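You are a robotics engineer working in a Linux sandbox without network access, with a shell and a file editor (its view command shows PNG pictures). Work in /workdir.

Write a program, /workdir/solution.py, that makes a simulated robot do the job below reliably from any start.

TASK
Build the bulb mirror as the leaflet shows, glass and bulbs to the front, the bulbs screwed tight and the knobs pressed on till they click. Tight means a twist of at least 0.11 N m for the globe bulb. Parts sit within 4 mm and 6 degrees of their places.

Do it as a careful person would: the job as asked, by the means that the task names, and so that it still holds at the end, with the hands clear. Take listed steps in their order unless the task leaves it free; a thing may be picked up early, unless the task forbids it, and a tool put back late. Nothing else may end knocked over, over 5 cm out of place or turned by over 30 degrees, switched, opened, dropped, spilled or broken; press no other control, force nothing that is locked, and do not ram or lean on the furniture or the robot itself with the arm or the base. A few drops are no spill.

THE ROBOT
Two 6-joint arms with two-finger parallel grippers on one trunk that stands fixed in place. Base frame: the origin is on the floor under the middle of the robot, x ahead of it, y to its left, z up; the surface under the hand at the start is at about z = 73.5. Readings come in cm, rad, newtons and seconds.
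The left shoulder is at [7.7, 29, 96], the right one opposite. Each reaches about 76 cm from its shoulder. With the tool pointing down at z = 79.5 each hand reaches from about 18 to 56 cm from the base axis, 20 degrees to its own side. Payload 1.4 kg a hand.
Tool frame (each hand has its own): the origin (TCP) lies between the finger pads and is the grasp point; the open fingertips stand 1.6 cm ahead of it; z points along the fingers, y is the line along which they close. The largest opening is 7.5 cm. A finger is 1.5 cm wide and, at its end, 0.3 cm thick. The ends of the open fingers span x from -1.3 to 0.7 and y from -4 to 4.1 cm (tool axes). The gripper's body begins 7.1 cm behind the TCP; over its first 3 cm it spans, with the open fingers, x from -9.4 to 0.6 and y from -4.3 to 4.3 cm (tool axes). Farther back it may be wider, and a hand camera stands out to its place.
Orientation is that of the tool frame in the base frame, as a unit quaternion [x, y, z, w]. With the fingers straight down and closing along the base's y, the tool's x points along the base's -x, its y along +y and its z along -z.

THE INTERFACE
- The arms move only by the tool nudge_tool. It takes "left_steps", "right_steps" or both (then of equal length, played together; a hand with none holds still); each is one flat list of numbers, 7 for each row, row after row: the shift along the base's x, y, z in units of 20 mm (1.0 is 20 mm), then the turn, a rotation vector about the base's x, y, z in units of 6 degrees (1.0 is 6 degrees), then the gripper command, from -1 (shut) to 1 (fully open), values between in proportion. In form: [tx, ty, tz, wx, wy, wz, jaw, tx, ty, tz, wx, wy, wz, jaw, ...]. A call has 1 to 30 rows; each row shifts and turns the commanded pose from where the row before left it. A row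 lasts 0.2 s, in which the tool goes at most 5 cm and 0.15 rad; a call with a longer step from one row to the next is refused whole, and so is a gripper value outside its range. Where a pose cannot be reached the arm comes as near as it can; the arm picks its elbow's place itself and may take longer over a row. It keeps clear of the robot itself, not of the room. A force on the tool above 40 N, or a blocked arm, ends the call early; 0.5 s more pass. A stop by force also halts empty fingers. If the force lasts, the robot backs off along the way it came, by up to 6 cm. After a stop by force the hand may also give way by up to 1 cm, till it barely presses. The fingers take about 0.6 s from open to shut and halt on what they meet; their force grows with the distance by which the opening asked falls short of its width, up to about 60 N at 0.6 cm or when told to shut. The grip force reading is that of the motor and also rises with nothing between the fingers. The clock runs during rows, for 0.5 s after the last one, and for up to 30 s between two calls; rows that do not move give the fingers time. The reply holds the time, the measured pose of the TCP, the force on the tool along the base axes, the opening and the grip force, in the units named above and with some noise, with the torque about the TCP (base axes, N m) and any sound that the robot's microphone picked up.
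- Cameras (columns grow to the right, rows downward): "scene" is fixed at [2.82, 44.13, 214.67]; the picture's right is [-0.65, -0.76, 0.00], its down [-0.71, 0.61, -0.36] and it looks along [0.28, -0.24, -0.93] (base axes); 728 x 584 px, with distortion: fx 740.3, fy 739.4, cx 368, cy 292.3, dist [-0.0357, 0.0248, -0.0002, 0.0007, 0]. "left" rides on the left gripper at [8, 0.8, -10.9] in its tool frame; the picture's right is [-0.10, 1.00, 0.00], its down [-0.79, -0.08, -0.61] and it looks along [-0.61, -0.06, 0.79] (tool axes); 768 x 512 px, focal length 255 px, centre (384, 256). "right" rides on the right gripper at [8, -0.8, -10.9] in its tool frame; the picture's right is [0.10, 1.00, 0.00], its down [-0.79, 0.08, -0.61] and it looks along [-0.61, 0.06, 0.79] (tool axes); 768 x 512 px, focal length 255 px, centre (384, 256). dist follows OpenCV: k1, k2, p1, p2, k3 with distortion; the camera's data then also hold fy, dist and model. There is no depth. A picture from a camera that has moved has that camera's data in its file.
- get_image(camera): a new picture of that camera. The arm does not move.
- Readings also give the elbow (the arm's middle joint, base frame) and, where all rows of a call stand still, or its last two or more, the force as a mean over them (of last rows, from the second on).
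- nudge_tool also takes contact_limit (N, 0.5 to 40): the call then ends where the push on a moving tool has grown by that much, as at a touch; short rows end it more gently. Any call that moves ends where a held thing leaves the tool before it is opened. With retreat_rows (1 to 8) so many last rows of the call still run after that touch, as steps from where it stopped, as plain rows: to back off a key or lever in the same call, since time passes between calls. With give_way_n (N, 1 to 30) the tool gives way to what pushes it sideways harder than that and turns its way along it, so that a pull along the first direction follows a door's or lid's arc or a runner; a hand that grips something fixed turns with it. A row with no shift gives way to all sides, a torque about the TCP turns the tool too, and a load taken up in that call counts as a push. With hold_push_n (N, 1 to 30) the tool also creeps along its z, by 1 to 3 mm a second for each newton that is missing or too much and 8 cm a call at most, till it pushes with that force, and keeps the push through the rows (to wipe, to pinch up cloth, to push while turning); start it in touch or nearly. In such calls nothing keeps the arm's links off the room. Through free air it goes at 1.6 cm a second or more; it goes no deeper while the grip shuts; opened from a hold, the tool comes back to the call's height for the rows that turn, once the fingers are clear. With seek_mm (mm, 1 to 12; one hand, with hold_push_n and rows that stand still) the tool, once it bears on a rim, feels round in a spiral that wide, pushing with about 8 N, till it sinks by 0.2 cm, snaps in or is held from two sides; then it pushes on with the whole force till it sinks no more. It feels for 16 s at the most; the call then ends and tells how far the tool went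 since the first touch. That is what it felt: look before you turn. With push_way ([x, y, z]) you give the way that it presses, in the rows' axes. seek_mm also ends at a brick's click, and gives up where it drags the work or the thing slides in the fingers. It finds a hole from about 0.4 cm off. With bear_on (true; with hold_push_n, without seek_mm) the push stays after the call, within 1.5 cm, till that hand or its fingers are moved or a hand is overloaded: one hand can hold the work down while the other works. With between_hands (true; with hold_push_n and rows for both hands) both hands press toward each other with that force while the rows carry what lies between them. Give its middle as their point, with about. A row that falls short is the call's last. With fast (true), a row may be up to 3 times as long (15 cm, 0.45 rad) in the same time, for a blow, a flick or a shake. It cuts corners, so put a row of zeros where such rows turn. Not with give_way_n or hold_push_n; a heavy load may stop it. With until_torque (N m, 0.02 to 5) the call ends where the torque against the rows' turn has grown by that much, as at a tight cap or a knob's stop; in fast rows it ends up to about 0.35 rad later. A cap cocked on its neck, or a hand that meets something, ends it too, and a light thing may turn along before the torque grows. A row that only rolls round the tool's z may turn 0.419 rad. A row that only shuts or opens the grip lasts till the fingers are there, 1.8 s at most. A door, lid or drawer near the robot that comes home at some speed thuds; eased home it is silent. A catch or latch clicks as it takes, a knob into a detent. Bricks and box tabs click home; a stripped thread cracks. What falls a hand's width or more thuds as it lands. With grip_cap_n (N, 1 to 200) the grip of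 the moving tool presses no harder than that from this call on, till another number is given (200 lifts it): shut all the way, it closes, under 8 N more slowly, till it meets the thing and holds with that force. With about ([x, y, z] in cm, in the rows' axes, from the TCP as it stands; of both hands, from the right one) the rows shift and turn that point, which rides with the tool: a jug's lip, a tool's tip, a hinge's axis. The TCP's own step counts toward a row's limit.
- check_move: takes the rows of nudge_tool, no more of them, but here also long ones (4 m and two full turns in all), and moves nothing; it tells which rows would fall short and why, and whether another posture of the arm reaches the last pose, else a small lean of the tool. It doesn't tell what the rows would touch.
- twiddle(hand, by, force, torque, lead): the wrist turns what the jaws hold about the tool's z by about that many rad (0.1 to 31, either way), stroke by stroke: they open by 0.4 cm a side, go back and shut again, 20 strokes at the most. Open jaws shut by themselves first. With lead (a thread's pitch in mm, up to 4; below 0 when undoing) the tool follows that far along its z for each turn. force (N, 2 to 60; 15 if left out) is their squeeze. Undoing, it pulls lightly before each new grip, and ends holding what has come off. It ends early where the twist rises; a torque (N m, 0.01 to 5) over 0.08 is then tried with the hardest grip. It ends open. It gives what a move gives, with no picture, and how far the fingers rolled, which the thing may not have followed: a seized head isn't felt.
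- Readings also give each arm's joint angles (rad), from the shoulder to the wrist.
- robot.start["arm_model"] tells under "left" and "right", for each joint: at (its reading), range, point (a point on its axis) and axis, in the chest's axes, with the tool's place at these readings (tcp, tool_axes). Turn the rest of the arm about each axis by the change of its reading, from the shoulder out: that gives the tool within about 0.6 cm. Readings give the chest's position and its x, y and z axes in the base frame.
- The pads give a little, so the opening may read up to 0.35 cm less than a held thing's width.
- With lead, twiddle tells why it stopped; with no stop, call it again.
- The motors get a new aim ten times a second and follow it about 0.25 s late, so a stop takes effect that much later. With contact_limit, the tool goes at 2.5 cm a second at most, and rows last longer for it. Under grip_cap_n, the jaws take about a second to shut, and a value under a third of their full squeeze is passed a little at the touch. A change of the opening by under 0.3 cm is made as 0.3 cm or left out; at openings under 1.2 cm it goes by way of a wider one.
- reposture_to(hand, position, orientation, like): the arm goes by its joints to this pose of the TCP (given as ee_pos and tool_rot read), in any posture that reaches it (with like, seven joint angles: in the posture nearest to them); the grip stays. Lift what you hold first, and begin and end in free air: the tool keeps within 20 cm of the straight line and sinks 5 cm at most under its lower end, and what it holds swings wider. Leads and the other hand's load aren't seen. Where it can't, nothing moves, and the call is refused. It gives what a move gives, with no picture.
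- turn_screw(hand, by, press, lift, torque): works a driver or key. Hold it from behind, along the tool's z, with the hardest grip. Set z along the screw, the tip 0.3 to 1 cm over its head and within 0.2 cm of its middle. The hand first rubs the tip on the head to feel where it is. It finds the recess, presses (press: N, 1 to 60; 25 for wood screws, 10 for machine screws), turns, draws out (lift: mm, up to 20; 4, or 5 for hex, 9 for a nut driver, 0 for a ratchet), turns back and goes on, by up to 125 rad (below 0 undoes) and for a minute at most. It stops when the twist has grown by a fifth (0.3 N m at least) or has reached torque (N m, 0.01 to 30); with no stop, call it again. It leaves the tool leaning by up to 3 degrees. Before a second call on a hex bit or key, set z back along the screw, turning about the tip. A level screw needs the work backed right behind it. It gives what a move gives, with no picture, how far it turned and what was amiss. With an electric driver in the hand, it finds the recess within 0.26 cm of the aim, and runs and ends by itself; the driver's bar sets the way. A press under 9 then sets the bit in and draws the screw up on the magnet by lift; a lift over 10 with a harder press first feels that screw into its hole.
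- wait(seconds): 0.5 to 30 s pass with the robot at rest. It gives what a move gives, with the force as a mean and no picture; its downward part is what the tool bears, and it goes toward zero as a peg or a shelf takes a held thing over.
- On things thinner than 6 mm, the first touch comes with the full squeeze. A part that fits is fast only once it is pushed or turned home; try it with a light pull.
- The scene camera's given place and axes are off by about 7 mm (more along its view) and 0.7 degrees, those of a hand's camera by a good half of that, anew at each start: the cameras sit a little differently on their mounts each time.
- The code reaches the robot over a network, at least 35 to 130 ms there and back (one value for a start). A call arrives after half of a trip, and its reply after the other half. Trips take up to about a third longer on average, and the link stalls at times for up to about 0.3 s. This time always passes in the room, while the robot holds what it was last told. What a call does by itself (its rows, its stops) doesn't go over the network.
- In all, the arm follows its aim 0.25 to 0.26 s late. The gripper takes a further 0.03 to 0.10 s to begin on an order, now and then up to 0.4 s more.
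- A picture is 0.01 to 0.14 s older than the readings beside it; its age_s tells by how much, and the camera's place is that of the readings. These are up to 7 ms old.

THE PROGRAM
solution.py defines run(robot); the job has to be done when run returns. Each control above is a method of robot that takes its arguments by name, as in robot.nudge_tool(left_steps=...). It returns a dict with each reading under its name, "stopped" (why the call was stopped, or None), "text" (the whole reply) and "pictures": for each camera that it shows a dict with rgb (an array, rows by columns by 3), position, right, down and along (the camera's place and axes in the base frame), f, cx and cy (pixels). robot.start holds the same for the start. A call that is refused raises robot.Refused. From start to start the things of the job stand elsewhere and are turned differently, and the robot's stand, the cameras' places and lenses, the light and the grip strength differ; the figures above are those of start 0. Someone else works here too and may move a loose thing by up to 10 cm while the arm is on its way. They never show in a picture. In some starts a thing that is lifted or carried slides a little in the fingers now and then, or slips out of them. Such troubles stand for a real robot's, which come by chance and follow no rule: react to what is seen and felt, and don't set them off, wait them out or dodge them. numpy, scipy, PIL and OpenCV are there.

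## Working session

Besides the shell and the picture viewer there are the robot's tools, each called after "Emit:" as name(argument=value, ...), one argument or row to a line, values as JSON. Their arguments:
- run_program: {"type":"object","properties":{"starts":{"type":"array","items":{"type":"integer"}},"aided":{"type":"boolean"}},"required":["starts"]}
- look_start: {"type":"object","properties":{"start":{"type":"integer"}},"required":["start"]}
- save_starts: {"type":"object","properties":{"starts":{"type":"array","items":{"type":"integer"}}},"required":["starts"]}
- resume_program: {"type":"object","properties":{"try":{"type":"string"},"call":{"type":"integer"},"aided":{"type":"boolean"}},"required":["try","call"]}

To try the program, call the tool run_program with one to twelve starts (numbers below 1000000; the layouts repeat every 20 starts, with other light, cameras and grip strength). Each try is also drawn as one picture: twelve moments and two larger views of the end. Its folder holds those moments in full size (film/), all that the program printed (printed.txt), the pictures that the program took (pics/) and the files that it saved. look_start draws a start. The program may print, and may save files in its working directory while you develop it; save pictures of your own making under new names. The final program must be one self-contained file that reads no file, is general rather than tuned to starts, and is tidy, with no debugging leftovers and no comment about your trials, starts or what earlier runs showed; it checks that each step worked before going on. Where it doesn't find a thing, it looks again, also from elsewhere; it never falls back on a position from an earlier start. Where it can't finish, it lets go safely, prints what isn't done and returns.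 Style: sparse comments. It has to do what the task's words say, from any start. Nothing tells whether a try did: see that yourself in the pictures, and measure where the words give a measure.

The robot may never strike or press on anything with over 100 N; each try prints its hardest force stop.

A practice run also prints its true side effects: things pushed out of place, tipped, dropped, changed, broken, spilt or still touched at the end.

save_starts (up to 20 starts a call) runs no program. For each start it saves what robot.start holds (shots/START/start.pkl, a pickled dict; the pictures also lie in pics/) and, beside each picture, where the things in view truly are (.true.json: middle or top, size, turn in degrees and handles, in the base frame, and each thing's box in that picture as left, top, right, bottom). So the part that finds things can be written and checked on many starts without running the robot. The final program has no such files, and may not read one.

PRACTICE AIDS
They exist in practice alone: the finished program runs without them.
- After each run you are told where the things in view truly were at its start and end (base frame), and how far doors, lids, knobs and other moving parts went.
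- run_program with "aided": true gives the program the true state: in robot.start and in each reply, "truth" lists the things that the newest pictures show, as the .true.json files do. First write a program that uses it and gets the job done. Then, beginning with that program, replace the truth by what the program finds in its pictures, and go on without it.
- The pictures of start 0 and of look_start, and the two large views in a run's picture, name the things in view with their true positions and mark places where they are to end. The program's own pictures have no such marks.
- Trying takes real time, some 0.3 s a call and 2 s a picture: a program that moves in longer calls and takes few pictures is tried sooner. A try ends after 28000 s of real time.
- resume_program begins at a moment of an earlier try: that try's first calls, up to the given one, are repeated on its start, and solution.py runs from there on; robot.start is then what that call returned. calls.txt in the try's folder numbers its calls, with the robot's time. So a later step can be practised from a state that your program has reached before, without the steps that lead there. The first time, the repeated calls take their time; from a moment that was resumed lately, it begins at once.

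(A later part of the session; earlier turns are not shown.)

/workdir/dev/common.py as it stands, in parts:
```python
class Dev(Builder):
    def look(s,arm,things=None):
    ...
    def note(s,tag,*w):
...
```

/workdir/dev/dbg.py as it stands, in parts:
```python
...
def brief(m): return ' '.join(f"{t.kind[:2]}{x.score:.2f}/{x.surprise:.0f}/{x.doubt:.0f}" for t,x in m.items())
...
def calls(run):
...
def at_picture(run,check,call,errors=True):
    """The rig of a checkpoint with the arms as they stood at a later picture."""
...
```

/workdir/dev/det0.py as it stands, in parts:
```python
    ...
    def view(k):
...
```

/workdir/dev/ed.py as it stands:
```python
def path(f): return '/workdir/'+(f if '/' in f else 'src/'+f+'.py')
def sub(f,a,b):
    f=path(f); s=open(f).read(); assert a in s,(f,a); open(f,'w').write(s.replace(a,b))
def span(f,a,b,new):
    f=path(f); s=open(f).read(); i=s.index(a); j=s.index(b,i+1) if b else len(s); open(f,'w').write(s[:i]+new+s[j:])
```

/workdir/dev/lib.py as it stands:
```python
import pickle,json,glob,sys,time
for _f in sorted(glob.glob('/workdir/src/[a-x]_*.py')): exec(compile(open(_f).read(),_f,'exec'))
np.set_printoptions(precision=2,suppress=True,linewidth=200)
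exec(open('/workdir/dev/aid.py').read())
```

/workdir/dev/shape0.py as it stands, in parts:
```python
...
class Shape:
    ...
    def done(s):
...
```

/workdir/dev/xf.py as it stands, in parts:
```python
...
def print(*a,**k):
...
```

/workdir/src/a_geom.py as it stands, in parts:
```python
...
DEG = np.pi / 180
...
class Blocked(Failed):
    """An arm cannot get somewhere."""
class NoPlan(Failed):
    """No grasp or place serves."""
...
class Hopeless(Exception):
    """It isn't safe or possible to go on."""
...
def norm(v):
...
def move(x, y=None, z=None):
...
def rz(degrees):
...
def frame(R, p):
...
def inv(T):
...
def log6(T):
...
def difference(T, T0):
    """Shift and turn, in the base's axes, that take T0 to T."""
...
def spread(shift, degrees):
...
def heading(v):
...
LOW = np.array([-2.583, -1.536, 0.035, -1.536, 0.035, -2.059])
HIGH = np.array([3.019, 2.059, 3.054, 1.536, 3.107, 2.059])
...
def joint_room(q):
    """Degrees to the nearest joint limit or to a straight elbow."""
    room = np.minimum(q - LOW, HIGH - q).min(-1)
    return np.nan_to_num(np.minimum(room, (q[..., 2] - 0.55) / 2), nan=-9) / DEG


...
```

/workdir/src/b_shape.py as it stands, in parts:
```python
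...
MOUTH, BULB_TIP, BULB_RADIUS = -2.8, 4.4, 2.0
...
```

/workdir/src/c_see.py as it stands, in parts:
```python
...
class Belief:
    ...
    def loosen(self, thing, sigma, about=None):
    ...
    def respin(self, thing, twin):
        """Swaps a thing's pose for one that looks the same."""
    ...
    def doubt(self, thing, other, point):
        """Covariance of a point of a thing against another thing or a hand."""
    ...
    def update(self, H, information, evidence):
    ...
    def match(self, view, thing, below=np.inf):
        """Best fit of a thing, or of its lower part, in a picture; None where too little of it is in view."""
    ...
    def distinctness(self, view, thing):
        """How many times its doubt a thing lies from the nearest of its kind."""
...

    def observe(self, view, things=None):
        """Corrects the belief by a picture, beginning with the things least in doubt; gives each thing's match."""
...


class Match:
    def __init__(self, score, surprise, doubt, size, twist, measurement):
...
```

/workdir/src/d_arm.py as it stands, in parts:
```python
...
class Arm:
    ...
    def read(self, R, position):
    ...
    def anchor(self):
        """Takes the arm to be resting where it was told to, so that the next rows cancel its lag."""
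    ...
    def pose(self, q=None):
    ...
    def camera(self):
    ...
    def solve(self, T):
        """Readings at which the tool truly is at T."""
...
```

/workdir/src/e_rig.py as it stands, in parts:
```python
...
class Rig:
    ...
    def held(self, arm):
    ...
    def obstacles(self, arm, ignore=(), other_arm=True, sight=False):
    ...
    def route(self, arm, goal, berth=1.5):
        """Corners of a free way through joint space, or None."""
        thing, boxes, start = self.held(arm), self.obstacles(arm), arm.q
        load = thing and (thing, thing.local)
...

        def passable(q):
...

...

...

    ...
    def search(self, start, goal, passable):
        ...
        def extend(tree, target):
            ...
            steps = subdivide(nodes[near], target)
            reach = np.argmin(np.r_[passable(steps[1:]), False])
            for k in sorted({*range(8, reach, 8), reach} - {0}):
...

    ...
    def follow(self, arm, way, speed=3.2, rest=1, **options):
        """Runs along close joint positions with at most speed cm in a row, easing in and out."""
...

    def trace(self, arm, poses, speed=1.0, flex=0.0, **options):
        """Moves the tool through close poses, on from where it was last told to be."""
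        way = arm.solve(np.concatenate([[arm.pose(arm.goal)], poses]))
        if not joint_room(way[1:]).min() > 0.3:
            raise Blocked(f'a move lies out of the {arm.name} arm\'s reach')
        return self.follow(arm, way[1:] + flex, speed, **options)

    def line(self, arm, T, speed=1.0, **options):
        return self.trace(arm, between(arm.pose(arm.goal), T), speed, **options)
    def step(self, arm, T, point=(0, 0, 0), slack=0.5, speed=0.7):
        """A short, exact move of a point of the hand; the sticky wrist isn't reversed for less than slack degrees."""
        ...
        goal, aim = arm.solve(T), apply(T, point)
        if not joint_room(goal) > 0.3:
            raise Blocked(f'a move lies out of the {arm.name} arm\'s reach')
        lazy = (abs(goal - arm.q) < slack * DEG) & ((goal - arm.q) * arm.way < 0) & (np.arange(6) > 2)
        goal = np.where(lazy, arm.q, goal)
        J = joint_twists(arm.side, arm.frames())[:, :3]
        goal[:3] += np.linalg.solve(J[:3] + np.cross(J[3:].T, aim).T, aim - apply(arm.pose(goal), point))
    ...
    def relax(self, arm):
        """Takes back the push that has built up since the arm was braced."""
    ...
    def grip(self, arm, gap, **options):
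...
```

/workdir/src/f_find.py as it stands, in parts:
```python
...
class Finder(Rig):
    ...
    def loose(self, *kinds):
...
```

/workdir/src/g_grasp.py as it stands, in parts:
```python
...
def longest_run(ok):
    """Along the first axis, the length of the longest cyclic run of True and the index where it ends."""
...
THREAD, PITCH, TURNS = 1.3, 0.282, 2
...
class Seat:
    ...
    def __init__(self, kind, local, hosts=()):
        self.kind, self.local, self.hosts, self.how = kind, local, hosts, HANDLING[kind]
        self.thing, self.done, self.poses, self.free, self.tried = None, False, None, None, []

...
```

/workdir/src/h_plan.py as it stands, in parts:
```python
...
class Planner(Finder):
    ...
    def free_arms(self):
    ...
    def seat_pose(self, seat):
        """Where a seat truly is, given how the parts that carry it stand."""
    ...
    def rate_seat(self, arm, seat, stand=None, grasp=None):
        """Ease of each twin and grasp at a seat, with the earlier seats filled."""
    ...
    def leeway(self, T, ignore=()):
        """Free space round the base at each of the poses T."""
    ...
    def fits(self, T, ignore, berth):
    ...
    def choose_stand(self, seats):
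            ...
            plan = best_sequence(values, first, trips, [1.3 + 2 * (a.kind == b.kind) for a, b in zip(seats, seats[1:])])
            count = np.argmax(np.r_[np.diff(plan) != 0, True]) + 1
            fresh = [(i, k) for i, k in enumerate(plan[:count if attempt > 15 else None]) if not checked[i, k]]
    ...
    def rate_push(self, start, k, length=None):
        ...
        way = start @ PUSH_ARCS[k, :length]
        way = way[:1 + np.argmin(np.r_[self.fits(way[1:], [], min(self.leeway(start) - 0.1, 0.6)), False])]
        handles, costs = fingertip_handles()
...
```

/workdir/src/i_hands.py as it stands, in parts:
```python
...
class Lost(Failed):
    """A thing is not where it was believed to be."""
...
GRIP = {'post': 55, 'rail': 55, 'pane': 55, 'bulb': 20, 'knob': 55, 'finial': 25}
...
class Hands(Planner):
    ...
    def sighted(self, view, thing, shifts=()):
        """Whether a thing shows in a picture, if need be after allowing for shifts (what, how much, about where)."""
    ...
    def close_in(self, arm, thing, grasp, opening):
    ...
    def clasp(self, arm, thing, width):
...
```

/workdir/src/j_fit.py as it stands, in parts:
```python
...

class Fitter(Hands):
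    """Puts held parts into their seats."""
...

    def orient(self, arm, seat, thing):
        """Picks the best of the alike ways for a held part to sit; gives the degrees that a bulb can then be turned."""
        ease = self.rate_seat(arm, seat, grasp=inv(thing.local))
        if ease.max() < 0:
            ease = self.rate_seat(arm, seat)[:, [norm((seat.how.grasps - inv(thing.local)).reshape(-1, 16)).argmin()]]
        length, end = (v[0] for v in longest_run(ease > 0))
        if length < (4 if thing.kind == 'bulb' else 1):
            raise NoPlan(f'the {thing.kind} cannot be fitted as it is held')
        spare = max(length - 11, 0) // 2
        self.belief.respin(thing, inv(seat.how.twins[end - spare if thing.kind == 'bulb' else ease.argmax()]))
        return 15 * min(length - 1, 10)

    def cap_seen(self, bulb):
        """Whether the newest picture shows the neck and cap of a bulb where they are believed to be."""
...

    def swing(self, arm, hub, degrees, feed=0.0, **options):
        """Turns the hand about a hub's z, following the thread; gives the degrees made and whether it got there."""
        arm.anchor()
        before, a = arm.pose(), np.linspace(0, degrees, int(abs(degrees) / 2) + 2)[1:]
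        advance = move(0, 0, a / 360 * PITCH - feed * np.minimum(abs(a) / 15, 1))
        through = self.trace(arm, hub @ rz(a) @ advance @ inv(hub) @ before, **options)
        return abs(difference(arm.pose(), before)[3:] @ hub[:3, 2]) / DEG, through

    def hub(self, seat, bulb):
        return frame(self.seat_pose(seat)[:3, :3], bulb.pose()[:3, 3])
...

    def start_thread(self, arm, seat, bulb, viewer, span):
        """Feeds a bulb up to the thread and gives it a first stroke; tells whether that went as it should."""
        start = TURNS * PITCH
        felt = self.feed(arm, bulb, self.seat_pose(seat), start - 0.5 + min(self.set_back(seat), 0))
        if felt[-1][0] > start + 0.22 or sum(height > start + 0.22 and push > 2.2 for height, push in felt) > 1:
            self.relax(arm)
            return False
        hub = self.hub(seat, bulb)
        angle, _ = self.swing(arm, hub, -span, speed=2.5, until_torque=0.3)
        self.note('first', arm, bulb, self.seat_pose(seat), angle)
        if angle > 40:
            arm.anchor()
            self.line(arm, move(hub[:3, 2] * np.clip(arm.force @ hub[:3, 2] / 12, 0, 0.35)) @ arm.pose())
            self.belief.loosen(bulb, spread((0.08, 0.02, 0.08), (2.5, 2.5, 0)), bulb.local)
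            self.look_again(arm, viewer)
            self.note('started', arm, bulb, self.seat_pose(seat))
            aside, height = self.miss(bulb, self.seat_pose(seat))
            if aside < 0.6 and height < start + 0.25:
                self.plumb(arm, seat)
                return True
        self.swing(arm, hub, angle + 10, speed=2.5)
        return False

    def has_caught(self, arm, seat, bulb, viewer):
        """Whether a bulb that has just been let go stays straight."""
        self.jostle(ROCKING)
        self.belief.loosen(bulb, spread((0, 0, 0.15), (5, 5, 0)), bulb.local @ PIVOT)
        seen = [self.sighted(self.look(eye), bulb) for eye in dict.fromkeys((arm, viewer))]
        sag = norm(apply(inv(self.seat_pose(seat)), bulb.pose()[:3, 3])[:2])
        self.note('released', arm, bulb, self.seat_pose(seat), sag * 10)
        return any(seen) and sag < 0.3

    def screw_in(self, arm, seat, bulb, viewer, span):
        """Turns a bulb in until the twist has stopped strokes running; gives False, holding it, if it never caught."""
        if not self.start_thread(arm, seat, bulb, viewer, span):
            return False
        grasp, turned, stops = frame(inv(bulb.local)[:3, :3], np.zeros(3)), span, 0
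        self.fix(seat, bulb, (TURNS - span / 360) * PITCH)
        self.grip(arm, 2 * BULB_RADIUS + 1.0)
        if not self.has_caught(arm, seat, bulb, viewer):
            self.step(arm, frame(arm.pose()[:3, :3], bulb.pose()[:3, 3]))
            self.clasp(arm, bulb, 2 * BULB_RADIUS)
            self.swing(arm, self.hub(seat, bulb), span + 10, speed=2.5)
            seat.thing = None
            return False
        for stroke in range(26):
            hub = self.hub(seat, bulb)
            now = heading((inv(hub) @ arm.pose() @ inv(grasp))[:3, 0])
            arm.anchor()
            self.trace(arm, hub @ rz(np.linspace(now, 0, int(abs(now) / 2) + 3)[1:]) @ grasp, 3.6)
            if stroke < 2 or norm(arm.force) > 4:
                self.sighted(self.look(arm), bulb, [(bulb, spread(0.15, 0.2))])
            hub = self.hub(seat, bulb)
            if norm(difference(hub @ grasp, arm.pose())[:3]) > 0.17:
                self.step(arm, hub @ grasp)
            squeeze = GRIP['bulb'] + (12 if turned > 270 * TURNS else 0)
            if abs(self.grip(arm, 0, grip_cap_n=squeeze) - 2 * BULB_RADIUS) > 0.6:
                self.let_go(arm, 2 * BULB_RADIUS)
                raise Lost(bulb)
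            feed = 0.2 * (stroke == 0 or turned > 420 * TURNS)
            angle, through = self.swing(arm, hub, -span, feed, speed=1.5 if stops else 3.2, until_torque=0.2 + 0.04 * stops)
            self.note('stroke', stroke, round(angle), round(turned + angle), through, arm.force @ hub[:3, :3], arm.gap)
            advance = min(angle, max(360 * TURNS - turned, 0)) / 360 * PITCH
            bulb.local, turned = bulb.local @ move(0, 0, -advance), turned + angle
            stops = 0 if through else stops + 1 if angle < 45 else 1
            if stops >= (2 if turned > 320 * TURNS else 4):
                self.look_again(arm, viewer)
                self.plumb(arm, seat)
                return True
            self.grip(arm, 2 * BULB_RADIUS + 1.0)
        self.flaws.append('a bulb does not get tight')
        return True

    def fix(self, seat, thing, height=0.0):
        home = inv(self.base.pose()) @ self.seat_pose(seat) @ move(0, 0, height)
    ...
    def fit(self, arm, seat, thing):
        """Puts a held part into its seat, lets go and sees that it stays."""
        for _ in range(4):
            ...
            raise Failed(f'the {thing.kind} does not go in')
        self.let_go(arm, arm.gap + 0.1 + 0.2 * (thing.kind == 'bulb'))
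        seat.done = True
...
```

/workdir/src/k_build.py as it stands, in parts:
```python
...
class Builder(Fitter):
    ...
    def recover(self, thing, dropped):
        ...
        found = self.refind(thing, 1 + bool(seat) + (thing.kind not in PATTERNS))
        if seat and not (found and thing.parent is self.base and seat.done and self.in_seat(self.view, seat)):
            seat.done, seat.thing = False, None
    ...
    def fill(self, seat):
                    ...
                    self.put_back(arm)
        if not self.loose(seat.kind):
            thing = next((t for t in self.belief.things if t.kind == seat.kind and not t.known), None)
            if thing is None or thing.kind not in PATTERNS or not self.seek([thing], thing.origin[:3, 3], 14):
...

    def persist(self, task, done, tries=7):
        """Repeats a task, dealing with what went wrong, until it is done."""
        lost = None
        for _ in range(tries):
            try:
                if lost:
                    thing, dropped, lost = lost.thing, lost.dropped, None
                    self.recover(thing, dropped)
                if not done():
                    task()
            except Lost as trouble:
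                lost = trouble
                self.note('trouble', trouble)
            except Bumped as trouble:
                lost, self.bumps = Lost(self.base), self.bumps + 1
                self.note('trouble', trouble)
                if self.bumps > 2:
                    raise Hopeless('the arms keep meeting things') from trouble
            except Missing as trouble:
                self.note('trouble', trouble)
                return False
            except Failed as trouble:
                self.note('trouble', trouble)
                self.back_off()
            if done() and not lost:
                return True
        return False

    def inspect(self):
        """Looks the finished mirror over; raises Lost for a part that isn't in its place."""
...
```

```bash
cd /workdir; cat > dev/t.py <<'E'
exec(open('/workdir/dev/ed.py').read())
span('c_see','    def observe(self','class Match','''    def state(self):
        return self.P.copy(), [dict(vars(member)) for member in self.arms + self.things]

    def revert(self, state):
        self.P = state[0]
        for member, values in zip(self.arms + self.things, state[1]):
            vars(member).update(values)

    def absorb(self, view, things):
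        """Corrects the belief by each thing's match in turn, the clear ones first."""
        matches = {}
        for strict in (True, False):
            for thing in things:
                found = matches.get(thing)
                if (not found.good and found.doubt > 4) if found else self.distinctness(view, thing) > 4.5 + 3 * strict:
                    found = self.match(view, thing)
                    if found:
                        found.good &= not strict or found.doubt < 4 or found.score > 0.6 and found.size > 60
                        matches[thing] = found
                    if found and found.good:
                        self.update(*found.measurement)
        return matches

    def observe(self, view, things=None):
        """Corrects the belief by a picture; where one odd match spoils others, it starts over with that one last."""
        eye, before = view.arm.camera()[:3, 3], self.state()
        things = [t for t in things or self.things if t.known and norm(t.pose()[:3, 3] - eye) < 65]
        things.sort(key=lambda t: np.trace(self.doubt(t, view.arm, t.pose()[:3, 3]))
                    + 0.05 / (1 + len(t.shape.probes)) + (t.kind == 'pane'))
        matches = self.absorb(view, things)
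        odd = [t for t, found in matches.items() if found.good and found.surprise > 2.2]
        if odd and any(found.score < 0.3 and found.size > 40 for found in matches.values()):
            after = self.state()
            self.revert(before)
            others = self.absorb(view, sorted(things, key=lambda t: t in odd))
            if sum(m.score * m.size for m in others.values()) > sum(m.score * m.size for m in matches.values()):
                matches = others
            else:
                self.revert(after)
        view.camera = view.arm.camera()
        return matches


''')
sub('a_geom','''    """Degrees to the nearest joint limit or to a straight elbow."""
    room = np.minimum(q - LOW, HIGH - q).min(-1)
    return np.nan_to_num(np.minimum(room, (q[..., 2] - 0.55) / 2), nan=-9) / DEG
''','''    """Degrees to the nearest joint limit; a nearly straight elbow or a wrist folded flat count as nearer."""
    rooms = np.minimum(q - LOW, HIGH - q)
    room = np.min([rooms.min(-1), (q[..., 2] - 0.55) / 2, (rooms[..., 4] + 3 * DEG) / 2], 0)
    return np.nan_to_num(room, nan=-9) / DEG


def within_limits(q, degrees):
    return np.clip(q, np.maximum(LOW, (-9, -9, 0.55 + degrees * DEG, -9, -9, -9)) + degrees * DEG, HIGH - degrees * DEG)


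def leading(ok):
    """How many of the first entries are true."""
    return np.argmin(np.r_[ok, False])
''')
span('e_rig','    def trace(self','    def line(self','''    def trace(self, arm, poses, speed=1.0, flex=0.0, **options):
        """Moves the tool on through close poses, as far as its joints allow; tells whether it got to the end."""
        way = arm.solve(poses)
        count = leading(joint_room(way) > min(0.3, joint_room(arm.goal) - 0.2))
        return count > 0 and self.follow(arm, (way + flex)[:count], speed, **options) and count == len(way)

''')
sub('e_rig','''        if not joint_room(goal) > 0.3:
            raise Blocked(f'a move lies out of the {arm.name} arm\\'s reach')
        lazy = (abs(goal - arm.q) < slack * DEG) & ((goal - arm.q) * arm.way < 0) & (np.arange(6) > 2)
        goal = np.where(lazy, arm.q, goal)
''','''        if joint_room(goal) < -3:
            return False
        lazy = (abs(goal - arm.q) < slack * DEG) & ((goal - arm.q) * arm.way < 0) & (np.arange(6) > 2)
        goal = within_limits(np.where(lazy, arm.q, goal), 0.3)
''')
sub('e_rig',"thing, boxes, start = self.held(arm), self.obstacles(arm), arm.q","thing, boxes, start = self.held(arm), self.obstacles(arm), within_limits(arm.q, 1.6)")
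sub('e_rig',"reach = np.argmin(np.r_[passable(steps[1:]), False])","reach = leading(passable(steps[1:]))")
sub('h_plan',"np.argmin(np.r_[self.fits(way[1:], [], min(self.leeway(start) - 0.1, 0.6)), False])","leading(self.fits(way[1:], [], min(self.leeway(start) - 0.1, 0.6)))")
sub('h_plan',"np.argmax(np.r_[np.diff(plan) != 0, True]) + 1","leading(np.diff(plan) == 0) + 1")

span('j_fit','    def orient(self','    def cap_seen','''    def orient(self, arm, seat, thing):
        """Picks the best of the alike ways for a held part to sit; gives the degrees that a bulb can then be turned."""
        ease = self.rate_seat(arm, seat, grasp=inv(thing.local))[:, 0]
        if ease.max() < 0:
            ease = self.rate_seat(arm, seat)[:, norm((seat.how.grasps - inv(thing.local)).reshape(-1, 16)).argmin()]
        start, span = stroke_of(ease) if thing.kind == 'bulb' else (ease.argmax(), 0)
        if ease.max() < 0 or thing.kind == 'bulb' and span < 45:
            raise NoPlan(f'the {thing.kind} cannot be fitted as it is held')
        self.belief.respin(thing, inv(seat.how.twins[start]))
        return span

''')
sub('j_fit','''class Fitter(Hands):''','''def stroke_of(ease):
    """The turn of a bulb at which its strokes begin and their span in degrees, off the joints' limits if possible."""
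    for least, enough in ((1.45, 9), (1.2, 7), (0, 0)):
        length, end = longest_run(ease > least)
        if length >= enough:
            return end - max(length - 11, 0) // 2, 15 * min(length - 1, 10)


class Fitter(Hands):''')
span('j_fit','    def swing(self','    def hub(self','''    def swing(self, arm, hub, degrees, feed=0.0, **options):
        """Turns the hand about a hub's z, following the thread; gives the degrees made."""
        arm.anchor()
        before, a = arm.pose(), np.linspace(0, degrees, int(abs(degrees) / 2) + 2)[1:]
        advance = move(0, 0, a / 360 * PITCH - feed * np.minimum(abs(a) / 15, 1))
        self.trace(arm, hub @ rz(a) @ advance @ inv(hub) @ before, **options)
        return abs(difference(arm.pose(), before)[3:] @ hub[:3, 2]) / DEG

''')
span('j_fit','    def start_thread(self','    def has_caught','''    def start_thread(self, arm, seat, bulb, viewer, span):
        """Feeds a bulb up to the thread and gives it a first stroke; gives its degrees and whether all went well."""
        start = TURNS * PITCH
        felt = self.feed(arm, bulb, self.seat_pose(seat), start - 0.5 + min(self.set_back(seat), 0))
        if felt[-1][0] > start + 0.22 or sum(height > start + 0.22 and push > 2.2 for height, push in felt) > 1:
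            self.relax(arm)
            return 0, False
        hub = self.hub(seat, bulb)
        angle = self.swing(arm, hub, -span, speed=2.5, until_torque=0.3)
        self.note('first', arm, bulb, self.seat_pose(seat), angle)
        if angle < 40:
            return angle, False
        arm.anchor()
        self.line(arm, move(hub[:3, 2] * np.clip(arm.force @ hub[:3, 2] / 12, 0, 0.35)) @ arm.pose())
        self.belief.loosen(bulb, spread((0.08, 0.02, 0.08), (2.5, 2.5, 0)), bulb.local)
        self.look_again(arm, viewer)
        self.note('started', arm, bulb, self.seat_pose(seat))
        aside, height = self.miss(bulb, self.seat_pose(seat))
        return angle, aside < 0.6 and height < start + 0.25

    def unscrew(self, arm, seat, bulb, degrees):
        """Turns a bulb back and tells whether it then comes out under a light pull."""
        hub = self.hub(seat, bulb)
        self.swing(arm, hub, degrees + 10, speed=2.5)
        arm.anchor()
        start = arm.pose()
        self.line(arm, move(hub[:3, 2] * 1.4) @ start, 0.5, rest=2)
        self.note('pulled', arm.force @ hub[:3, :3])
        if arm.force @ hub[:3, 2] > -4.5:
            return True
        self.line(arm, start, 0.5)
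        self.swing(arm, hub, -degrees - 10, speed=2.5, until_torque=0.3)
        return False

''')
span('j_fit','    def screw_in(self','    def fix(self','''    def screw_in(self, arm, seat, bulb, viewer, span):
        """Starts a bulb in its thread and tightens it; gives False, holding it, if it never caught."""
        angle, started = self.start_thread(arm, seat, bulb, viewer, span)
        if not started and (not angle or self.unscrew(arm, seat, bulb, angle)):
            return False
        self.plumb(arm, seat)
        grasp, seat.turned = frame(inv(bulb.local)[:3, :3], np.zeros(3)), angle
        for sure in (False, True):
            self.fix(seat, bulb, (TURNS - angle / 360) * PITCH)
            self.grip(arm, 2 * BULB_RADIUS + 1.0)
            if sure or self.has_caught(arm, seat, bulb, viewer):
                break
            self.step(arm, frame(arm.pose()[:3, :3], bulb.pose()[:3, 3]))
            self.clasp(arm, bulb, 2 * BULB_RADIUS)
            seat.thing = None
            if self.unscrew(arm, seat, bulb, angle):
                return False
        self.tighten(arm, seat, viewer, grasp, span)
        return True

    def swing_back(self, arm, seat, grasp, careful):
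        """Rolls the open fingers back round a bulb, up to a stroke's start; gives the degrees that they fall short."""
        bulb, hub = seat.thing, self.hub(seat, seat.thing)
        now = heading((inv(hub) @ arm.pose() @ inv(grasp))[:3, 0])
        angles = np.linspace(now, 0, int(abs(now) / 2) + 3)[1:]
        free = joint_room(arm.solve(hub @ rz(angles) @ grasp)) > 1.5
        angles = angles[free.argmax():][:max(leading(free[free.argmax():]), 1)]
        arm.anchor()
        self.trace(arm, hub @ rz(angles) @ grasp, 3.6)
        if careful or norm(arm.force) > 4:
            self.sighted(self.look(arm), bulb, [(bulb, spread(0.15, 0.2))])
        goal = self.hub(seat, bulb) @ rz(angles[-1]) @ grasp
        if norm(difference(goal, arm.pose())[:3]) > 0.17:
            self.step(arm, goal)
        return -angles[-1]

    def tighten(self, arm, seat, viewer, grasp, span):
        """Turns a bulb, from open fingers, until its twist has stopped several strokes running."""
        bulb, stops = seat.thing, 0
        for stroke in range(26):
            reach = span - self.swing_back(arm, seat, grasp, stroke < 2)
            if reach < 25:
                raise NoPlan('the hand has no room to turn a bulb')
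            squeeze = GRIP['bulb'] + (12 if seat.turned > 270 * TURNS else 0)
            if abs(self.grip(arm, 0, grip_cap_n=squeeze) - 2 * BULB_RADIUS) > 0.6:
                raise Lost(bulb)
            hub, feed = self.hub(seat, bulb), 0.2 * (stroke == 0 or seat.turned > 420 * TURNS)
            angle = self.swing(arm, hub, -reach, feed, speed=1.5 if stops else 3.2, until_torque=0.2 + 0.04 * stops)
            self.note('stroke', stroke, round(angle), round(seat.turned + angle), not self.reply['stopped'], arm.force @ hub[:3, :3], arm.gap)
            bulb.local = bulb.local @ move(0, 0, -min(angle, max(360 * TURNS - seat.turned, 0)) / 360 * PITCH)
            seat.turned += angle
            stops = 0 if not self.reply['stopped'] else stops + 1 if angle < 45 else 1
            if stops >= (2 if seat.turned > 320 * TURNS else 4):
                self.look_again(arm, viewer)
                return self.plumb(arm, seat)
            self.grip(arm, 2 * BULB_RADIUS + 1.0)
        self.flaws.append('a bulb does not get tight')

    def resume(self, seat):
        """Takes hold of a bulb again that was left part of the way in, and tightens it."""
        options = [(arm, grasp, *stroke_of(ease)) for arm in self.free_arms()
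                   for grasp, ease in zip(seat.how.grasps, self.rate_seat(arm, seat).T)]
        arm, grasp, start, span = max(options, key=lambda option: option[3] - 90 * abs(option[1][0, 2]))
        if span < 45:
            return False
        bulb, grasp = seat.thing, seat.how.twins[start] @ grasp
        self.close_in(arm, bulb, inv(bulb.pose()) @ self.hub(seat, bulb) @ grasp, 2 * BULB_RADIUS + 1.2)
        self.tighten(arm, seat, arm, grasp, span)
        self.leave(arm, seat, arm)
        return True

''')
span('j_fit','        self.let_go(arm, arm.gap + 0.1 + 0.2',None,'''        self.leave(arm, seat, viewer)

    def leave(self, arm, seat, viewer):
        """Lets go of a fitted part and sees that it stays."""
        thing, seat.done = seat.thing, True
        self.let_go(arm, arm.gap + 0.1 + 0.2 * (thing.kind == 'bulb'))
        self.jostle(ROCKING * (thing.kind == 'bulb'))
        if not any(self.in_seat(self.look(eye), seat) for eye in dict.fromkeys((arm, viewer))):
            raise Lost(thing)
        self.note('left', arm, thing, self.base.pose() @ seat.local, 10 * self.set_back(seat) if thing.kind == 'bulb' else 0)

    def in_seat(self, view, seat):
        thing = seat.thing
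        seen = self.sighted(view, thing, [(thing, spread((0.1, 0.1, 0.5), 1), thing.local)])
        aside, height = self.miss(thing, self.seat_pose(seat))
        return seen and aside < 0.45 and height < (0.9 if thing.kind == 'bulb' else 0.45)
''')
sub('j_fit','"""Puts a held part into its seat, lets go and sees that it stays."""','"""Puts a held part into its seat."""')
sub('g_grasp',"self.thing, self.done, self.poses, self.free, self.tried = None, False, None, None, []","self.thing, self.done, self.turned, self.tried = None, False, 0, []\n        self.poses = self.free = None")
sub('k_build',"thing.parent is self.base and seat.done and self.in_seat","thing.parent is self.base and self.in_seat")
sub('k_build','''        if not self.loose(seat.kind):
''','''        if seat.thing:
            return self.resume(seat) or self.relocate(seat)
        if not self.loose(seat.kind):
''')
span('k_build','    def persist(self','    def inspect','''    def persist(self, task, done, tries=7):
        """Repeats a task, dealing with what went wrong, until it is done."""
        trouble = None
        for left in range(tries, -1, -1):
            try:
                if isinstance(trouble, Lost):
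                    self.recover(trouble.thing, trouble.dropped)
                elif trouble:
                    self.back_off()
                if left and not done():
                    task()
                if done():
                    return True
                trouble = None
            except Missing as error:
                self.note('trouble', error)
                return False
            except Bumped as error:
                trouble, self.bumps = Lost(self.base), self.bumps + 1
                self.note('trouble', error)
                if self.bumps > 2:
                    raise Hopeless('the arms keep meeting things') from error
            except Failed as error:
                trouble = error
                self.note('trouble', error)
        return done()

''')
E
python dev/t.py; python dev/names.py; cat > dev/t2.py <<'E'
exec(open('/workdir/dev/lib.py').read()); exec(open('/workdir/dev/dbg.py').read()); exec(open('/workdir/dev/common.py').read())
for seed in range(4):
    s,v=at_picture('028_start70',506,514); s.belief.rng=np.random.default_rng(seed)
    bulb=s.held(v.arm); s.belief.loosen(bulb, spread((0.08, 0.02, 0.08), (2.5, 2.5, 0)), bulb.local); s.jostle(ROCKING)
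    t=time.time(); m=s.belief.observe(v); print(brief(m),[(log6(x.thing.local)[3]/DEG).round(1) for x in s.seats[:2]],round(time.time()-t,2))
E
python dev/t2.py; grep -n TROUBLE runs/028_start67/log.txt | cut -c1-170; grep -B16 -A12 -m1 "TROUBLE.*Blocked" runs/028_start67/log.txt | cut -c1-200; tail -12 runs/028_start67/log.txt | cut -c1-200
```

```text
bu0.73/0/3 ba0.59/4/4 fr0.51/1/2 kn0.62/1/1 po0.58/1/1 po0.49/3/3 kn0.92/1/3 ra0.65/2/1 pa0.67/1/1 [np.float64(-0.5), np.float64(-0.6)] 0.25
bu0.69/1/3 ba0.58/4/4 fr0.51/1/2 kn0.63/1/1 po0.58/1/1 po0.45/2/3 kn0.92/1/3 ra0.66/2/1 pa0.70/1/1 [np.float64(-0.7), np.float64(-0.8)] 0.23
bu0.69/1/3 ba0.59/4/4 fr0.51/1/2 kn0.62/1/1 po0.58/1/1 po0.48/3/3 kn0.92/1/3 ra0.65/2/1 pa0.68/1/1 [np.float64(-0.6), np.float64(-0.6)] 0.23
bu0.69/1/3 ba0.59/4/4 fr0.51/1/2 po0.60/1/1 po0.48/3/3 kn0.91/1/3 ra0.65/2/1 kn0.54/0/1 pa0.66/2/1 [np.float64(-0.5), np.float64(-0.6)] 0.46
177:TROUBLE 237 Failed('the post does not go in') fit < fill < <lambda>
239:TROUBLE 312 Failed('the post does not go in') fit < fill < <lambda>
341:TROUBLE 460 Blocked("a move lies out of the right arm's reach") trace < shove < relocate < fill < <lambda>
344:TROUBLE 463 Blocked('the right arm found no way') go < park < make_way < drag < move_tray < <lambda>
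  look 440 r po0.62/2/1 ba0.78/1/1 pa0.85/1/1 po0.79/0/0 bu0.74/1/1
push 1 0.5 0.8934984316385766 [-9.4 -4.3  3.6]
   !443 stopped in row 7 (right hand): the force on the tool passed its limit at 44 N (the reading 
push 2 0.62 0.49463503897277405 [-0.6  0.4 -0.2]
guess [  40.68    7.95 -150.09]
  look 446 r bu0.73/1/3 po0.85/2/14 pa0.14/0/2 ba0.23/2/2 po0.13/4/3
  look 448 r po0.89/4/2 pa0.23/3/2 ba0.19/1/2 po0.32/3/2
truly [  42.56    6.86 -159.38]
shove right [-3.2  6. ] 1 15
  look 451 r bu0.48/2/2 bu0.17/1/1 bu0.30/1/1 pa0.11/1/2 ba0.14/2/2
  look 454 r bu0.43/1/2 ba0.05/0/1 pa0.01/0/1 bu0.08/0/2 bu0.31/1/1
push 4 0.84 1.872548770829411 [ 0.3 -9.1  5. ]
push 6 0.16 1.2469116232087885 [ 5.9 -8.1  4.7]
push 12 0.92 1.7256471818447636 [ 0.7 -7.   0. ]
push 15 1.01 1.5178561887139495 [ 7.3 -5.3  0.9]
guess [  37.46   13.93 -131.4 ]
TROUBLE 460 Blocked("a move lies out of the right arm's reach") trace < shove < relocate < fill < <lambda>
Stopped: a move lies out of the right arm's reach.
drag left 19 19
TROUBLE 463 Blocked('the right arm found no way') go < park < make_way < drag < move_tray < <lambda>
Stopped: a move lies out of the right arm's reach.
Not done: a rail is not fitted; a finial is not fitted; a finial is not fitted; a knob is not fitted; a knob is not fitted; a bulb is not fitted; a bulb is not fitted; a bulb is not fitted; a bulb is 
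TIME 1036 110
push 4 0.84 1.872548770829411 [ 0.3 -9.1  5. ]
push 6 0.16 1.2469116232087885 [ 5.9 -8.1  4.7]
push 12 0.92 1.7256471818447636 [ 0.7 -7.   0. ]
push 15 1.01 1.5178561887139495 [ 7.3 -5.3  0.9]
guess [  37.46   13.93 -131.4 ]
TROUBLE 460 Blocked("a move lies out of the right arm's reach") trace < shove < relocate < fill < <lambda>
Stopped: a move lies out of the right arm's reach.
drag left 19 19
TROUBLE 463 Blocked('the right arm found no way') go < park < make_way < drag < move_tray < <lambda>
Stopped: a move lies out of the right arm's reach.
Not done: a rail is not fitted; a finial is not fitted; a finial is not fitted; a knob is not fitted; a knob is not fitted; a bulb is not fitted; a bulb is not fitted; a bulb is not fitted; a bulb is 
TIME 1036 110
```

```bash
cd /workdir; sed -n 312,332p runs/028_start67/log.txt | cut -c1-260; python dev/cl.py 028_start67 436 446; python dev/ov.py 028_start67 2 1 - 438 440 446 448
```

```text
haul [ 7.11 -0.33  0.04  0.   -0.   -0.  ] [-3.3 -0.6 -0.3] [ 0.06 -0.19 -0.04] 0.36
haul [ 5.03 -0.03  0.    0.    0.    0.01] [-3.8  0.2  3.1] [ 0.23 -0.3   0.02] 0.36
haul [ 2.72 -0.    0.    0.    0.    0.  ] [-3.7 -1.   3. ] [ 0.2  -0.27 -0.05] 0.36
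  look 415 r kn0.96/0/11 kn0.97/0/0 bu0.83/1/7 bu0.95/1/1 bu0.71/1/0 bu0.75/1/1 bu0.66/0/0 bu0.76/1/0
checkpoint done 415 t 672.9
STAND [51.42 11.65] 20.000000000000007 11
  look 418 l fr0.84/1/1 fi0.81/0/1 ba0.78/2/2 fi0.75/1/1
  look 420 l fr0.80/1/1 fi0.78/1/1 ba0.73/1/1 fi0.70/1/1
grasp finial 421 [-0.02  0.09  0.07] [ 0.12  0.03 -0.08]
  look 424 l fr0.80/1/1 ba0.74/1/1 fi0.70/1/1 fi0.73/0/2
  look 426 l fi0.56/0/1 fr0.82/2/2 ra0.76/2/1
shove right [14.5  4. ] 0 20
  look 438 r po0.67/1/2 ba0.79/2/1 bu0.73/2/2 po0.79/0/0 pa0.85/1/2
  look 440 r po0.62/2/1 ba0.78/1/1 pa0.85/1/1 po0.79/0/0 bu0.74/1/1
push 1 0.5 0.8934984316385766 [-9.4 -4.3  3.6]
   !443 stopped in row 7 (right hand): the force on the tool passed its limit at 44 N (the reading 
push 2 0.62 0.49463503897277405 [-0.6  0.4 -0.2]
guess [  40.68    7.95 -150.09]
  look 446 r bu0.73/1/3 po0.85/2/14 pa0.14/0/2 ba0.23/2/2 po0.13/4/3
  look 448 r po0.89/4/2 pa0.23/3/2 ba0.19/1/2 po0.32/3/2
truly [  42.56    6.86 -159.38]
436 r 1 [0. 0. 0.] [0. 0. 0.] p [ 34.67 -17.09  79.81] F [1.4 1.2 0.3] T [0.05 0.03 0.  ] 0.0 
437 r 11 [-8.94 12.41  0.5 ] [ 25.6 -21.3  25.4] p [25.71 -5.06 80.41] F [0.7 1.1 0.4] T [-0.03  0.    0.01] 0.0 
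439 r 7 [ 0.37  1.1  -1.25] [ 0.5 -0.2  0.6] p [26.07 -4.07 79.17] F [-0.4 -0.7  0.1] T [ 0.    0.03 -0.02] 0.0 
441 r 8 [ 0.47  1.11 -2.17] [-0.   0.1  0.3] p [26.58 -2.96 76.97] F [ 0. -1.  1.] T [ 0.    0.02 -0.03] 0.0 
442 r 10 [5.33 1.64 1.46] [ 1.1 -6.3  3. ] p [28.98 -2.86 76.51] F [-9.4 -4.3  3.6] T [-0.07  0.1  -0.05] 0.0 
443 r 8 [4.3  1.23 0.82] [ 2.1 -4.2  4.2] p [29.92 -2.97 76.07] F [-0.6  0.4 -0.2] T [-0.02  0.01 -0.02] 0.0 stopped in row 7 (right hand): the force on the tool passed its limit  
444 r 2 [0. 0. 0.] [0. 0. 0.] p [29.96 -3.01 76.07] F [-0.2 -0.1  1.3] T [-0.04  0.05  0.  ] 0.0 
445 r 8 [-1.14 -2.1   3.26] [ 0.1 -0.2 -0. ] p [29.18 -5.11 79.31] F [ 1.3  1.5 -0.4] T [ 0.04 -0.02 -0.03] 0.0 
```

View /workdir/v/a.png

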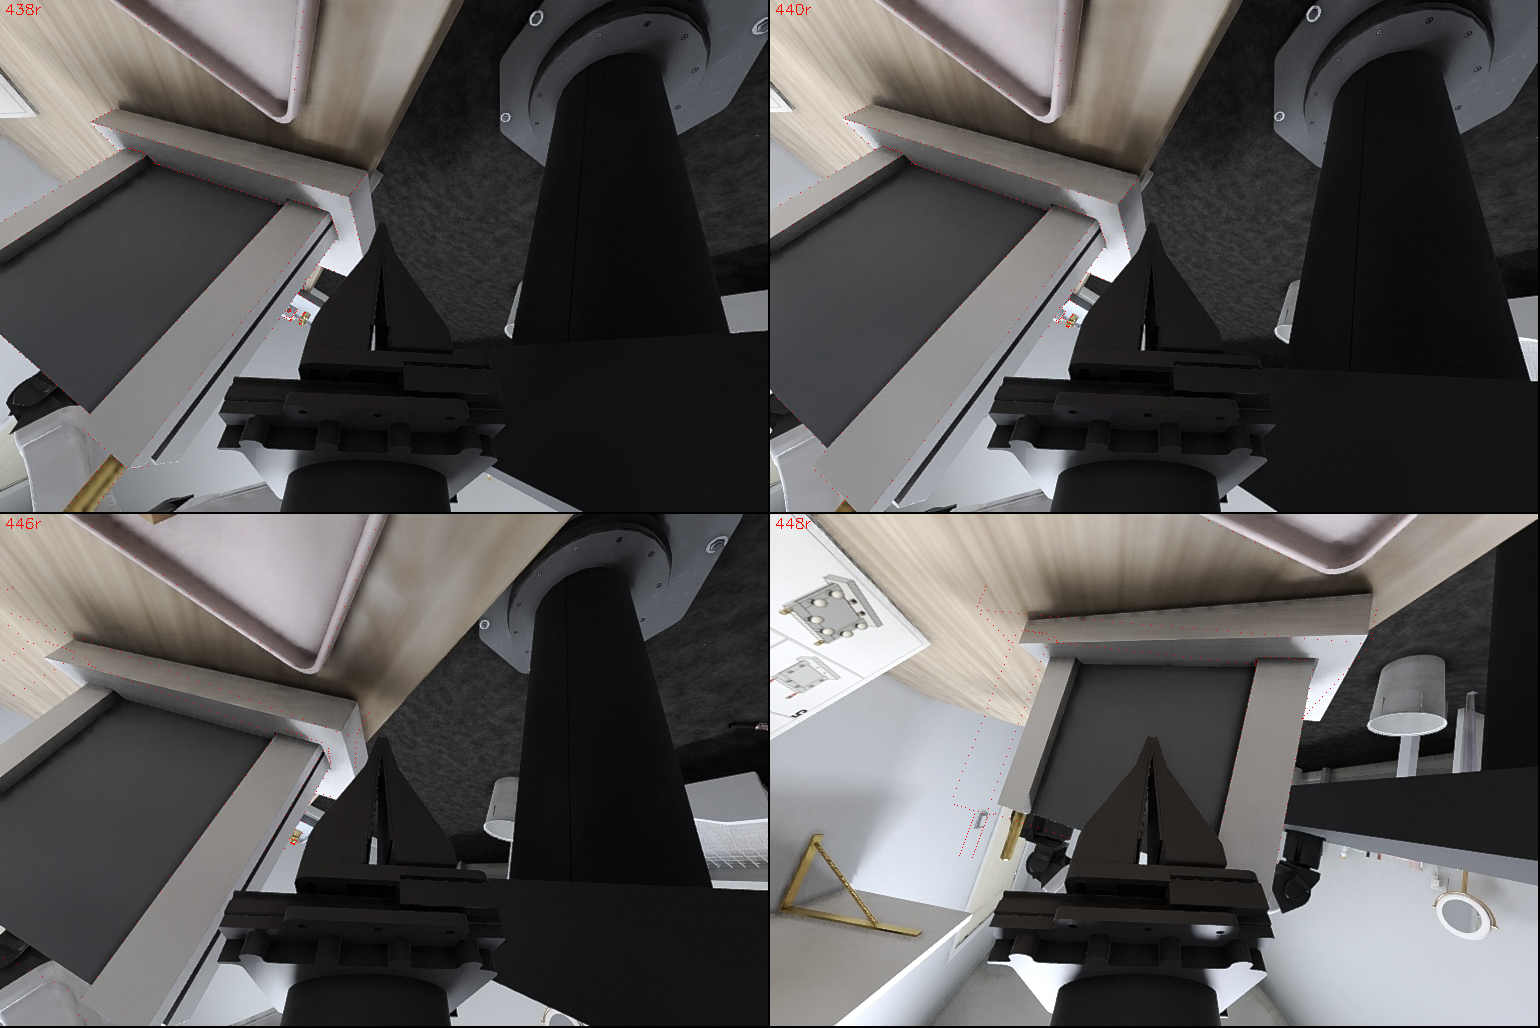

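```bash
cd /workdir; cat > dev/t2.py <<'E'
exec(open('/workdir/dev/lib.py').read()); exec(open('/workdir/dev/dbg.py').read())
for run in sorted(glob.glob('/workdir/runs/02[78]_*')):
    run=run.split('/')[-1]
    for n,name,a,r in calls(run):
        if r.get('stopped') and 'force on the tool' in r['stopped']:
            h='left' if 'left_steps' in a else 'right'
            print(run,n,r['stopped'][:330],'|',np.round(np.delete(r[h+'_joint angles'],2)/DEG),r[h+'_ee_pos'],[l for l in r['text'].split('\n') if l.startswith(('hardest','heard'))])
E
python dev/t2.py; grep -E "^(push|shove|guess|truly|STAND|   !.*force)" runs/028_start64/log.txt | cut -c1-120;  grep -E "^(SEAT|haul|drag|push|shove|guess|truly|STAND|TROUBLE|   !.*force)" runs/028_start66/log.txt | cut -c1-150
```

```text
028_start64 214 stopped in row 8 (left hand): the force on the tool passed its limit at 40 N (the readings are from after the stop); the commanded pose is now the measured one | [ 52.  38. 108.  31.  96. -51.] [31.97, 5.7, 76.28] []
028_start64 228 stopped in row 6 (left hand): the force on the tool passed its limit at 40 N (the readings are from after the stop); the commanded pose is now the measured one | [ 51.  38. 108.  32.  96. -51.] [32.32, 5.51, 76.5] []
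028_start66 82 stopped in row 3 (left hand): the force on the tool passed its limit at 44 N (the readings are from after the stop); the commanded pose is now the measured one | [ 8. 59. 60. 56. 90. -5.] [51.93, 23.89, 78.22] []
028_start67 443 stopped in row 7 (right hand): the force on the tool passed its limit at 44 N (the readings are from after the stop); the commanded pose is now the measured one | [ 47.  24. 138. -11.  74. -67.] [29.92, -2.97, 76.07] []
STAND [37.71  5.66] -19.99999999999999 3
STAND [47.71  3.66] 1.6230573375121506e-14 11
shove left [ 3.2 -6. ] 0 17
push 0 0.26 1.2693458761900587 [-15.6   3.3   9.3]
   !214 stopped in row 8 (left hand): the force on the tool passed its limit at 40 N (the readings the left forearm lean
push 2 0.41 0.896742832632853 [-1.2 -0.3 -0.2]
guess [  38.35    5.69 -109.37]
truly [  38.45    5.76 -109.64]
shove left [ 3.2 -6. ] 0 13
push 0 0.12 1.3962108331726455 [-16.1   2.5  12.8]
   !228 stopped in row 6 (left hand): the force on the tool passed its limit at 40 N (the readings the left forearm lean
push 0 0.05 1.1323170919279448 [ 0.4 -2.1 -0.5]
guess [  38.44    5.76 -109.64]
truly [  38.78    5.78 -109.15]
shove left [ 3.2 -6. ] 0 12
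push 0 0.15 1.3216851273279673 [-16.5   2.5  11.9]
push 4 0.51 1.0382632288123546 [-15.7   4.4   5. ]
push 12 1.32 1.706364204945217 [-10.3   1.6   0.7]
guess [ 46.23   4.   -97.48]
truly [ 46.14   3.83 -88.66]
STAND [58.33 -0.94] 3.508354649267438e-15 14
drag right 22 30
haul [ 4.76  2.34 -0.01  0.    0.    1.  ] [-7.7 -6.1  2.3] [ 0.7  -0.9  -0.61] 2.16
haul [3.77 3.08 0.   0.   0.   0.82] [-4.6 -5.6  0.3] [ 0.56 -0.51 -0.79] 2.23
haul [2.47 2.06 0.   0.   0.   0.59] [-4.7 -6.8  0.7] [ 0.3  -0.41 -1.  ] 2.29
haul [1.62 0.89 0.   0.   0.   0.39] [-2.8 -6.1  0. ] [ 0.49 -0.17 -0.9 ] 2.32
haul [0.48 0.3  0.   0.   0.   0.19] [-4.5 -4.9 -0.1] [ 0.42 -0.07 -0.93] 2.26
haul [-0.55 -0.17  0.    0.    0.    0.01] [ 5.5 -1.4  1.6] [ 0.08  0.09 -1.04] 2.23
haul [-0.61 -0.21  0.    0.    0.   -0.  ] [ 6.9 -1.2  1.1] [-0.02  0.26 -0.99] 2.23
haul [-0.58 -0.29  0.    0.    0.   -0.  ] [8.3 1.9 0.1] [-0.34  0.3  -0.93] 2.21
haul [-0.45 -0.2   0.    0.    0.   -0.01] [9.3 2.6 0.4] [-0.44  0.38 -0.7 ] 2.2
drag right 4 10
haul [ 0.35  0.33  0.01 -0.   -0.    0.13] [-5.  -3.4  0.4] [ 0.44 -0.07 -0.43] 2.15
haul [-0.22  0.46  0.    0.    0.    0.05] [-3.5 -6.3  0.7] [ 0.83  0.22 -0.48] 2.15
haul [-0.57  0.58  0.    0.    0.    0.02] [ 1.5 -3.6 -3.4] [ 0.43  0.08 -0.52] 2.15
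haul [-0.45  0.22  0.    0.    0.   -0.  ] [ 5.8 -5.1  2. ] [ 0.72  0.34 -0.39] 2.15
haul [-0.41  0.15  0.    0.    0.   -0.  ] [ 6.  -4.9 -0.5] [ 0.75  0.23 -0.41] 2.15
SEAT 0 post left
   !82 stopped in row 3 (left hand): the force on the tool passed its limit at 44 N (the readings 
SEAT 1 post left
drag left 7 7
haul [-3.48  0.27  0.25  0.01 -0.   -0.  ] [3.7 0.1 3. ] [0.05 0.54 0.05] 0.38
haul [-2.3   0.19  0.    0.    0.    0.  ] [ 3.8 -0.9 11.7] [-0.13  0.71  0.1 ] 0.38
haul [-0.34  0.1   0.    0.    0.    0.  ] [ 2.3 -1.   0. ] [ 0.11  0.38 -0.01] 0.38
haul [ 0.38 -0.1   0.    0.    0.   -0.  ] [-1.3  0.6  6.6] [-0.07 -0.07 -0.09] 0.37
haul [ 0.35 -0.02  0.    0.    0.    0.  ] [-3.1  0.2  5.7] [ 0.11 -0.26 -0.22] 0.37
haul [ 0.34 -0.12  0.    0.    0.   -0.  ] [-4.4  1.7  9.9] [-0.37 -0.48 -0.37] 0.38
TROUBLE 218 NoPlan('there is no place for the mirror from which a pane can be fitted') choose_stand < relocate < fill < <lambda>
TROUBLE 219 NoPlan('there is no place for the mirror from which a pane can be fitted') choose_stand < relocate < fill < <lambda>
TROUBLE 219 NoPlan('there is no place for the mirror from which a pane can be fitted') choose_stand < relocate < fill < <lambda>
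TROUBLE 219 NoPlan('there is no place for the mirror from which a pane can be fitted') choose_stand < relocate < fill < <lambda>
TROUBLE 219 NoPlan('there is no place for the mirror from which a pane can be fitted') choose_stand < relocate < fill < <lambda>
TROUBLE 219 NoPlan('there is no place for the mirror from which a pane can be fitted') choose_stand < relocate < fill < <lambda>
TROUBLE 219 NoPlan('there is no place for the mirror from which a pane can be fitted') choose_stand < relocate < fill < <lambda>
drag left 7 7
haul [ 3.16 -1.87  0.04 -0.01 -0.   -0.06] [-0.2  1.2  0.8] [ 0.06 -0.03  0.21] 0.37
haul [ 1.64 -0.79  0.    0.    0.   -0.03] [-2.   2.3 -1.2] [-0.16 -0.23  0.32] 0.37
haul [ 0.26 -0.32  0.    0.    0.   -0.02] [-2.6  2.6  0.5] [-0.18 -0.29  0.43] 0.37
```

```bash
cd /workdir; grep -h "^   !" runs/028_*/log.txt | sed 's/^ *![0-9]* //; s/[0-9.]\+/N/g' | cut -c1-260 | sort | uniq -c | sort -rn | head -20; grep "^   !.*lean" runs/02[78]_*/log.txt | cut -c1-300; python dev/cl.py 028_start66 78 86; python dev/ov.py 028_start64 2 1 - 209 211 | tail -1; ls runs/028_start64/ | tail -8; ls runs/028_start64/film
```

```text
     51 stopped in row N (right hand): the torque grew by the amount asked; the commanded pose is  
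     35 stopped in row N (right hand): the torque grew by the amount asked; the commanded pose is 
     18  heard: snap
      4 stopped in row N (left hand): the torque grew by the amount asked; the commanded pose is  
      2 stopped in row N (left hand): the torque grew by the amount asked; the commanded pose is n 
      2 stopped in row N (left hand): the force on the tool passed its limit at N N (the readings the left forearm leant on something, up to N N
      2  heard: thud
      1 stopped in row N (right hand): the held thing left the tool; the commanded pose is now the 
      1 stopped in row N (right hand): the force on the tool passed its limit at N N (the reading 
      1 stopped in row N (left hand): the held thing left the tool; the commanded pose is now the  
      1 stopped in row N (left hand): the force on the tool passed its limit at N N (the readings 
      1  the left forearm leant on something, up to N N
      1  right hand out of reach, approached as far as the arm can: row N (row N: the arm would meet the robot's body; short by N cm and N rad)
      1  right hand out of reach, approached as far as the arm can: row N (row N: the arm would meet the other arm; short by N cm and N rad) | the right forearm leant on something, up to N N
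      1  left hand out of reach, approached as far as the arm can: row N (row N: the arm can't take that pose from this posture; short by N cm and N rad)
runs/028_start64/log.txt:   !214 stopped in row 8 (left hand): the force on the tool passed its limit at 40 N (the readings the left forearm leant on something, up to 11 N
runs/028_start64/log.txt:   !228 stopped in row 6 (left hand): the force on the tool passed its limit at 40 N (the readings the left forearm leant on something, up to 12 N
runs/028_start64/log.txt:   !242  the left forearm leant on something, up to 8 N
runs/028_start70/log.txt:   !616  right hand out of reach, approached as far as the arm can: row 7 (row 7: the arm would meet the other arm; short by 3.1 cm and 0.07 rad) | the right forearm leant on something, up to 15 N
78 l 5 [-0.19 -0.13 -1.89] [0.  0.3 0.2] p [52.66 26.45 79.61] F [ 2.9  4.2 20. ] T [-0.57  0.12  0.06] 5.57 
80 l 7 [-0.87 -1.94 -0.94] [ 0.1  0.  -4.3] p [51.92 23.87 78.27] F [-0.2  2.  13.4] T [-0.41  0.12  0.09] 5.59 
81 l 7 [-0.37  0.9  -2.67] [ 3.1  1.2 -0.9] p [51.46 23.97 77.22] F [ 1.9  2.2 38.5] T [-1.14  0.31  0.21] 5.59 
82 l 5 [ 0.15  0.53 -1.36] [ 1.7 -0.7 -0.7] p [51.93 23.89 78.22] F [ 1.3  1.6 13.7] T [-0.41  0.13  0.05] 5.59 stopped in row 3 (left hand): the force on the tool passed its limit a 
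83 l 1 [0. 0. 0.] [0. 0. 0.] p [51.85 23.79 78.11] F [ 1.7 -0.3 13.9] T [-0.02  0.06  0.04] 3.53 {'grip_cap_n': 55}
84 l 8 [-0.11  0.07  4.58] [0.  0.1 0. ] p [51.5  23.95 81.2 ] F [ 0.9  0.2 -2.4] T [-0.01 -0.06  0.  ] 3.53 
86 r 18 [-26.71 -26.53  23.52] [ 4.9  5.9 -4.1] p [ 28.25 -40.24 103.89] F [ 1.1 -0.1  1.3] T [-0.03  0.01  0.01] 3.46 
p0925.pkl
p0927.jpg
p0927.pkl
p0929.jpg
p0929.pkl
pics
printed.txt
solution.py
00_0s.png
01_44s.png
02_128s.png
03_183s.png
04_291s.png
05_415s.png
06_652s.png
07_899s.png
08_1110s.png
09_1301s.png
10_1608s.png
11_1813s.png
```

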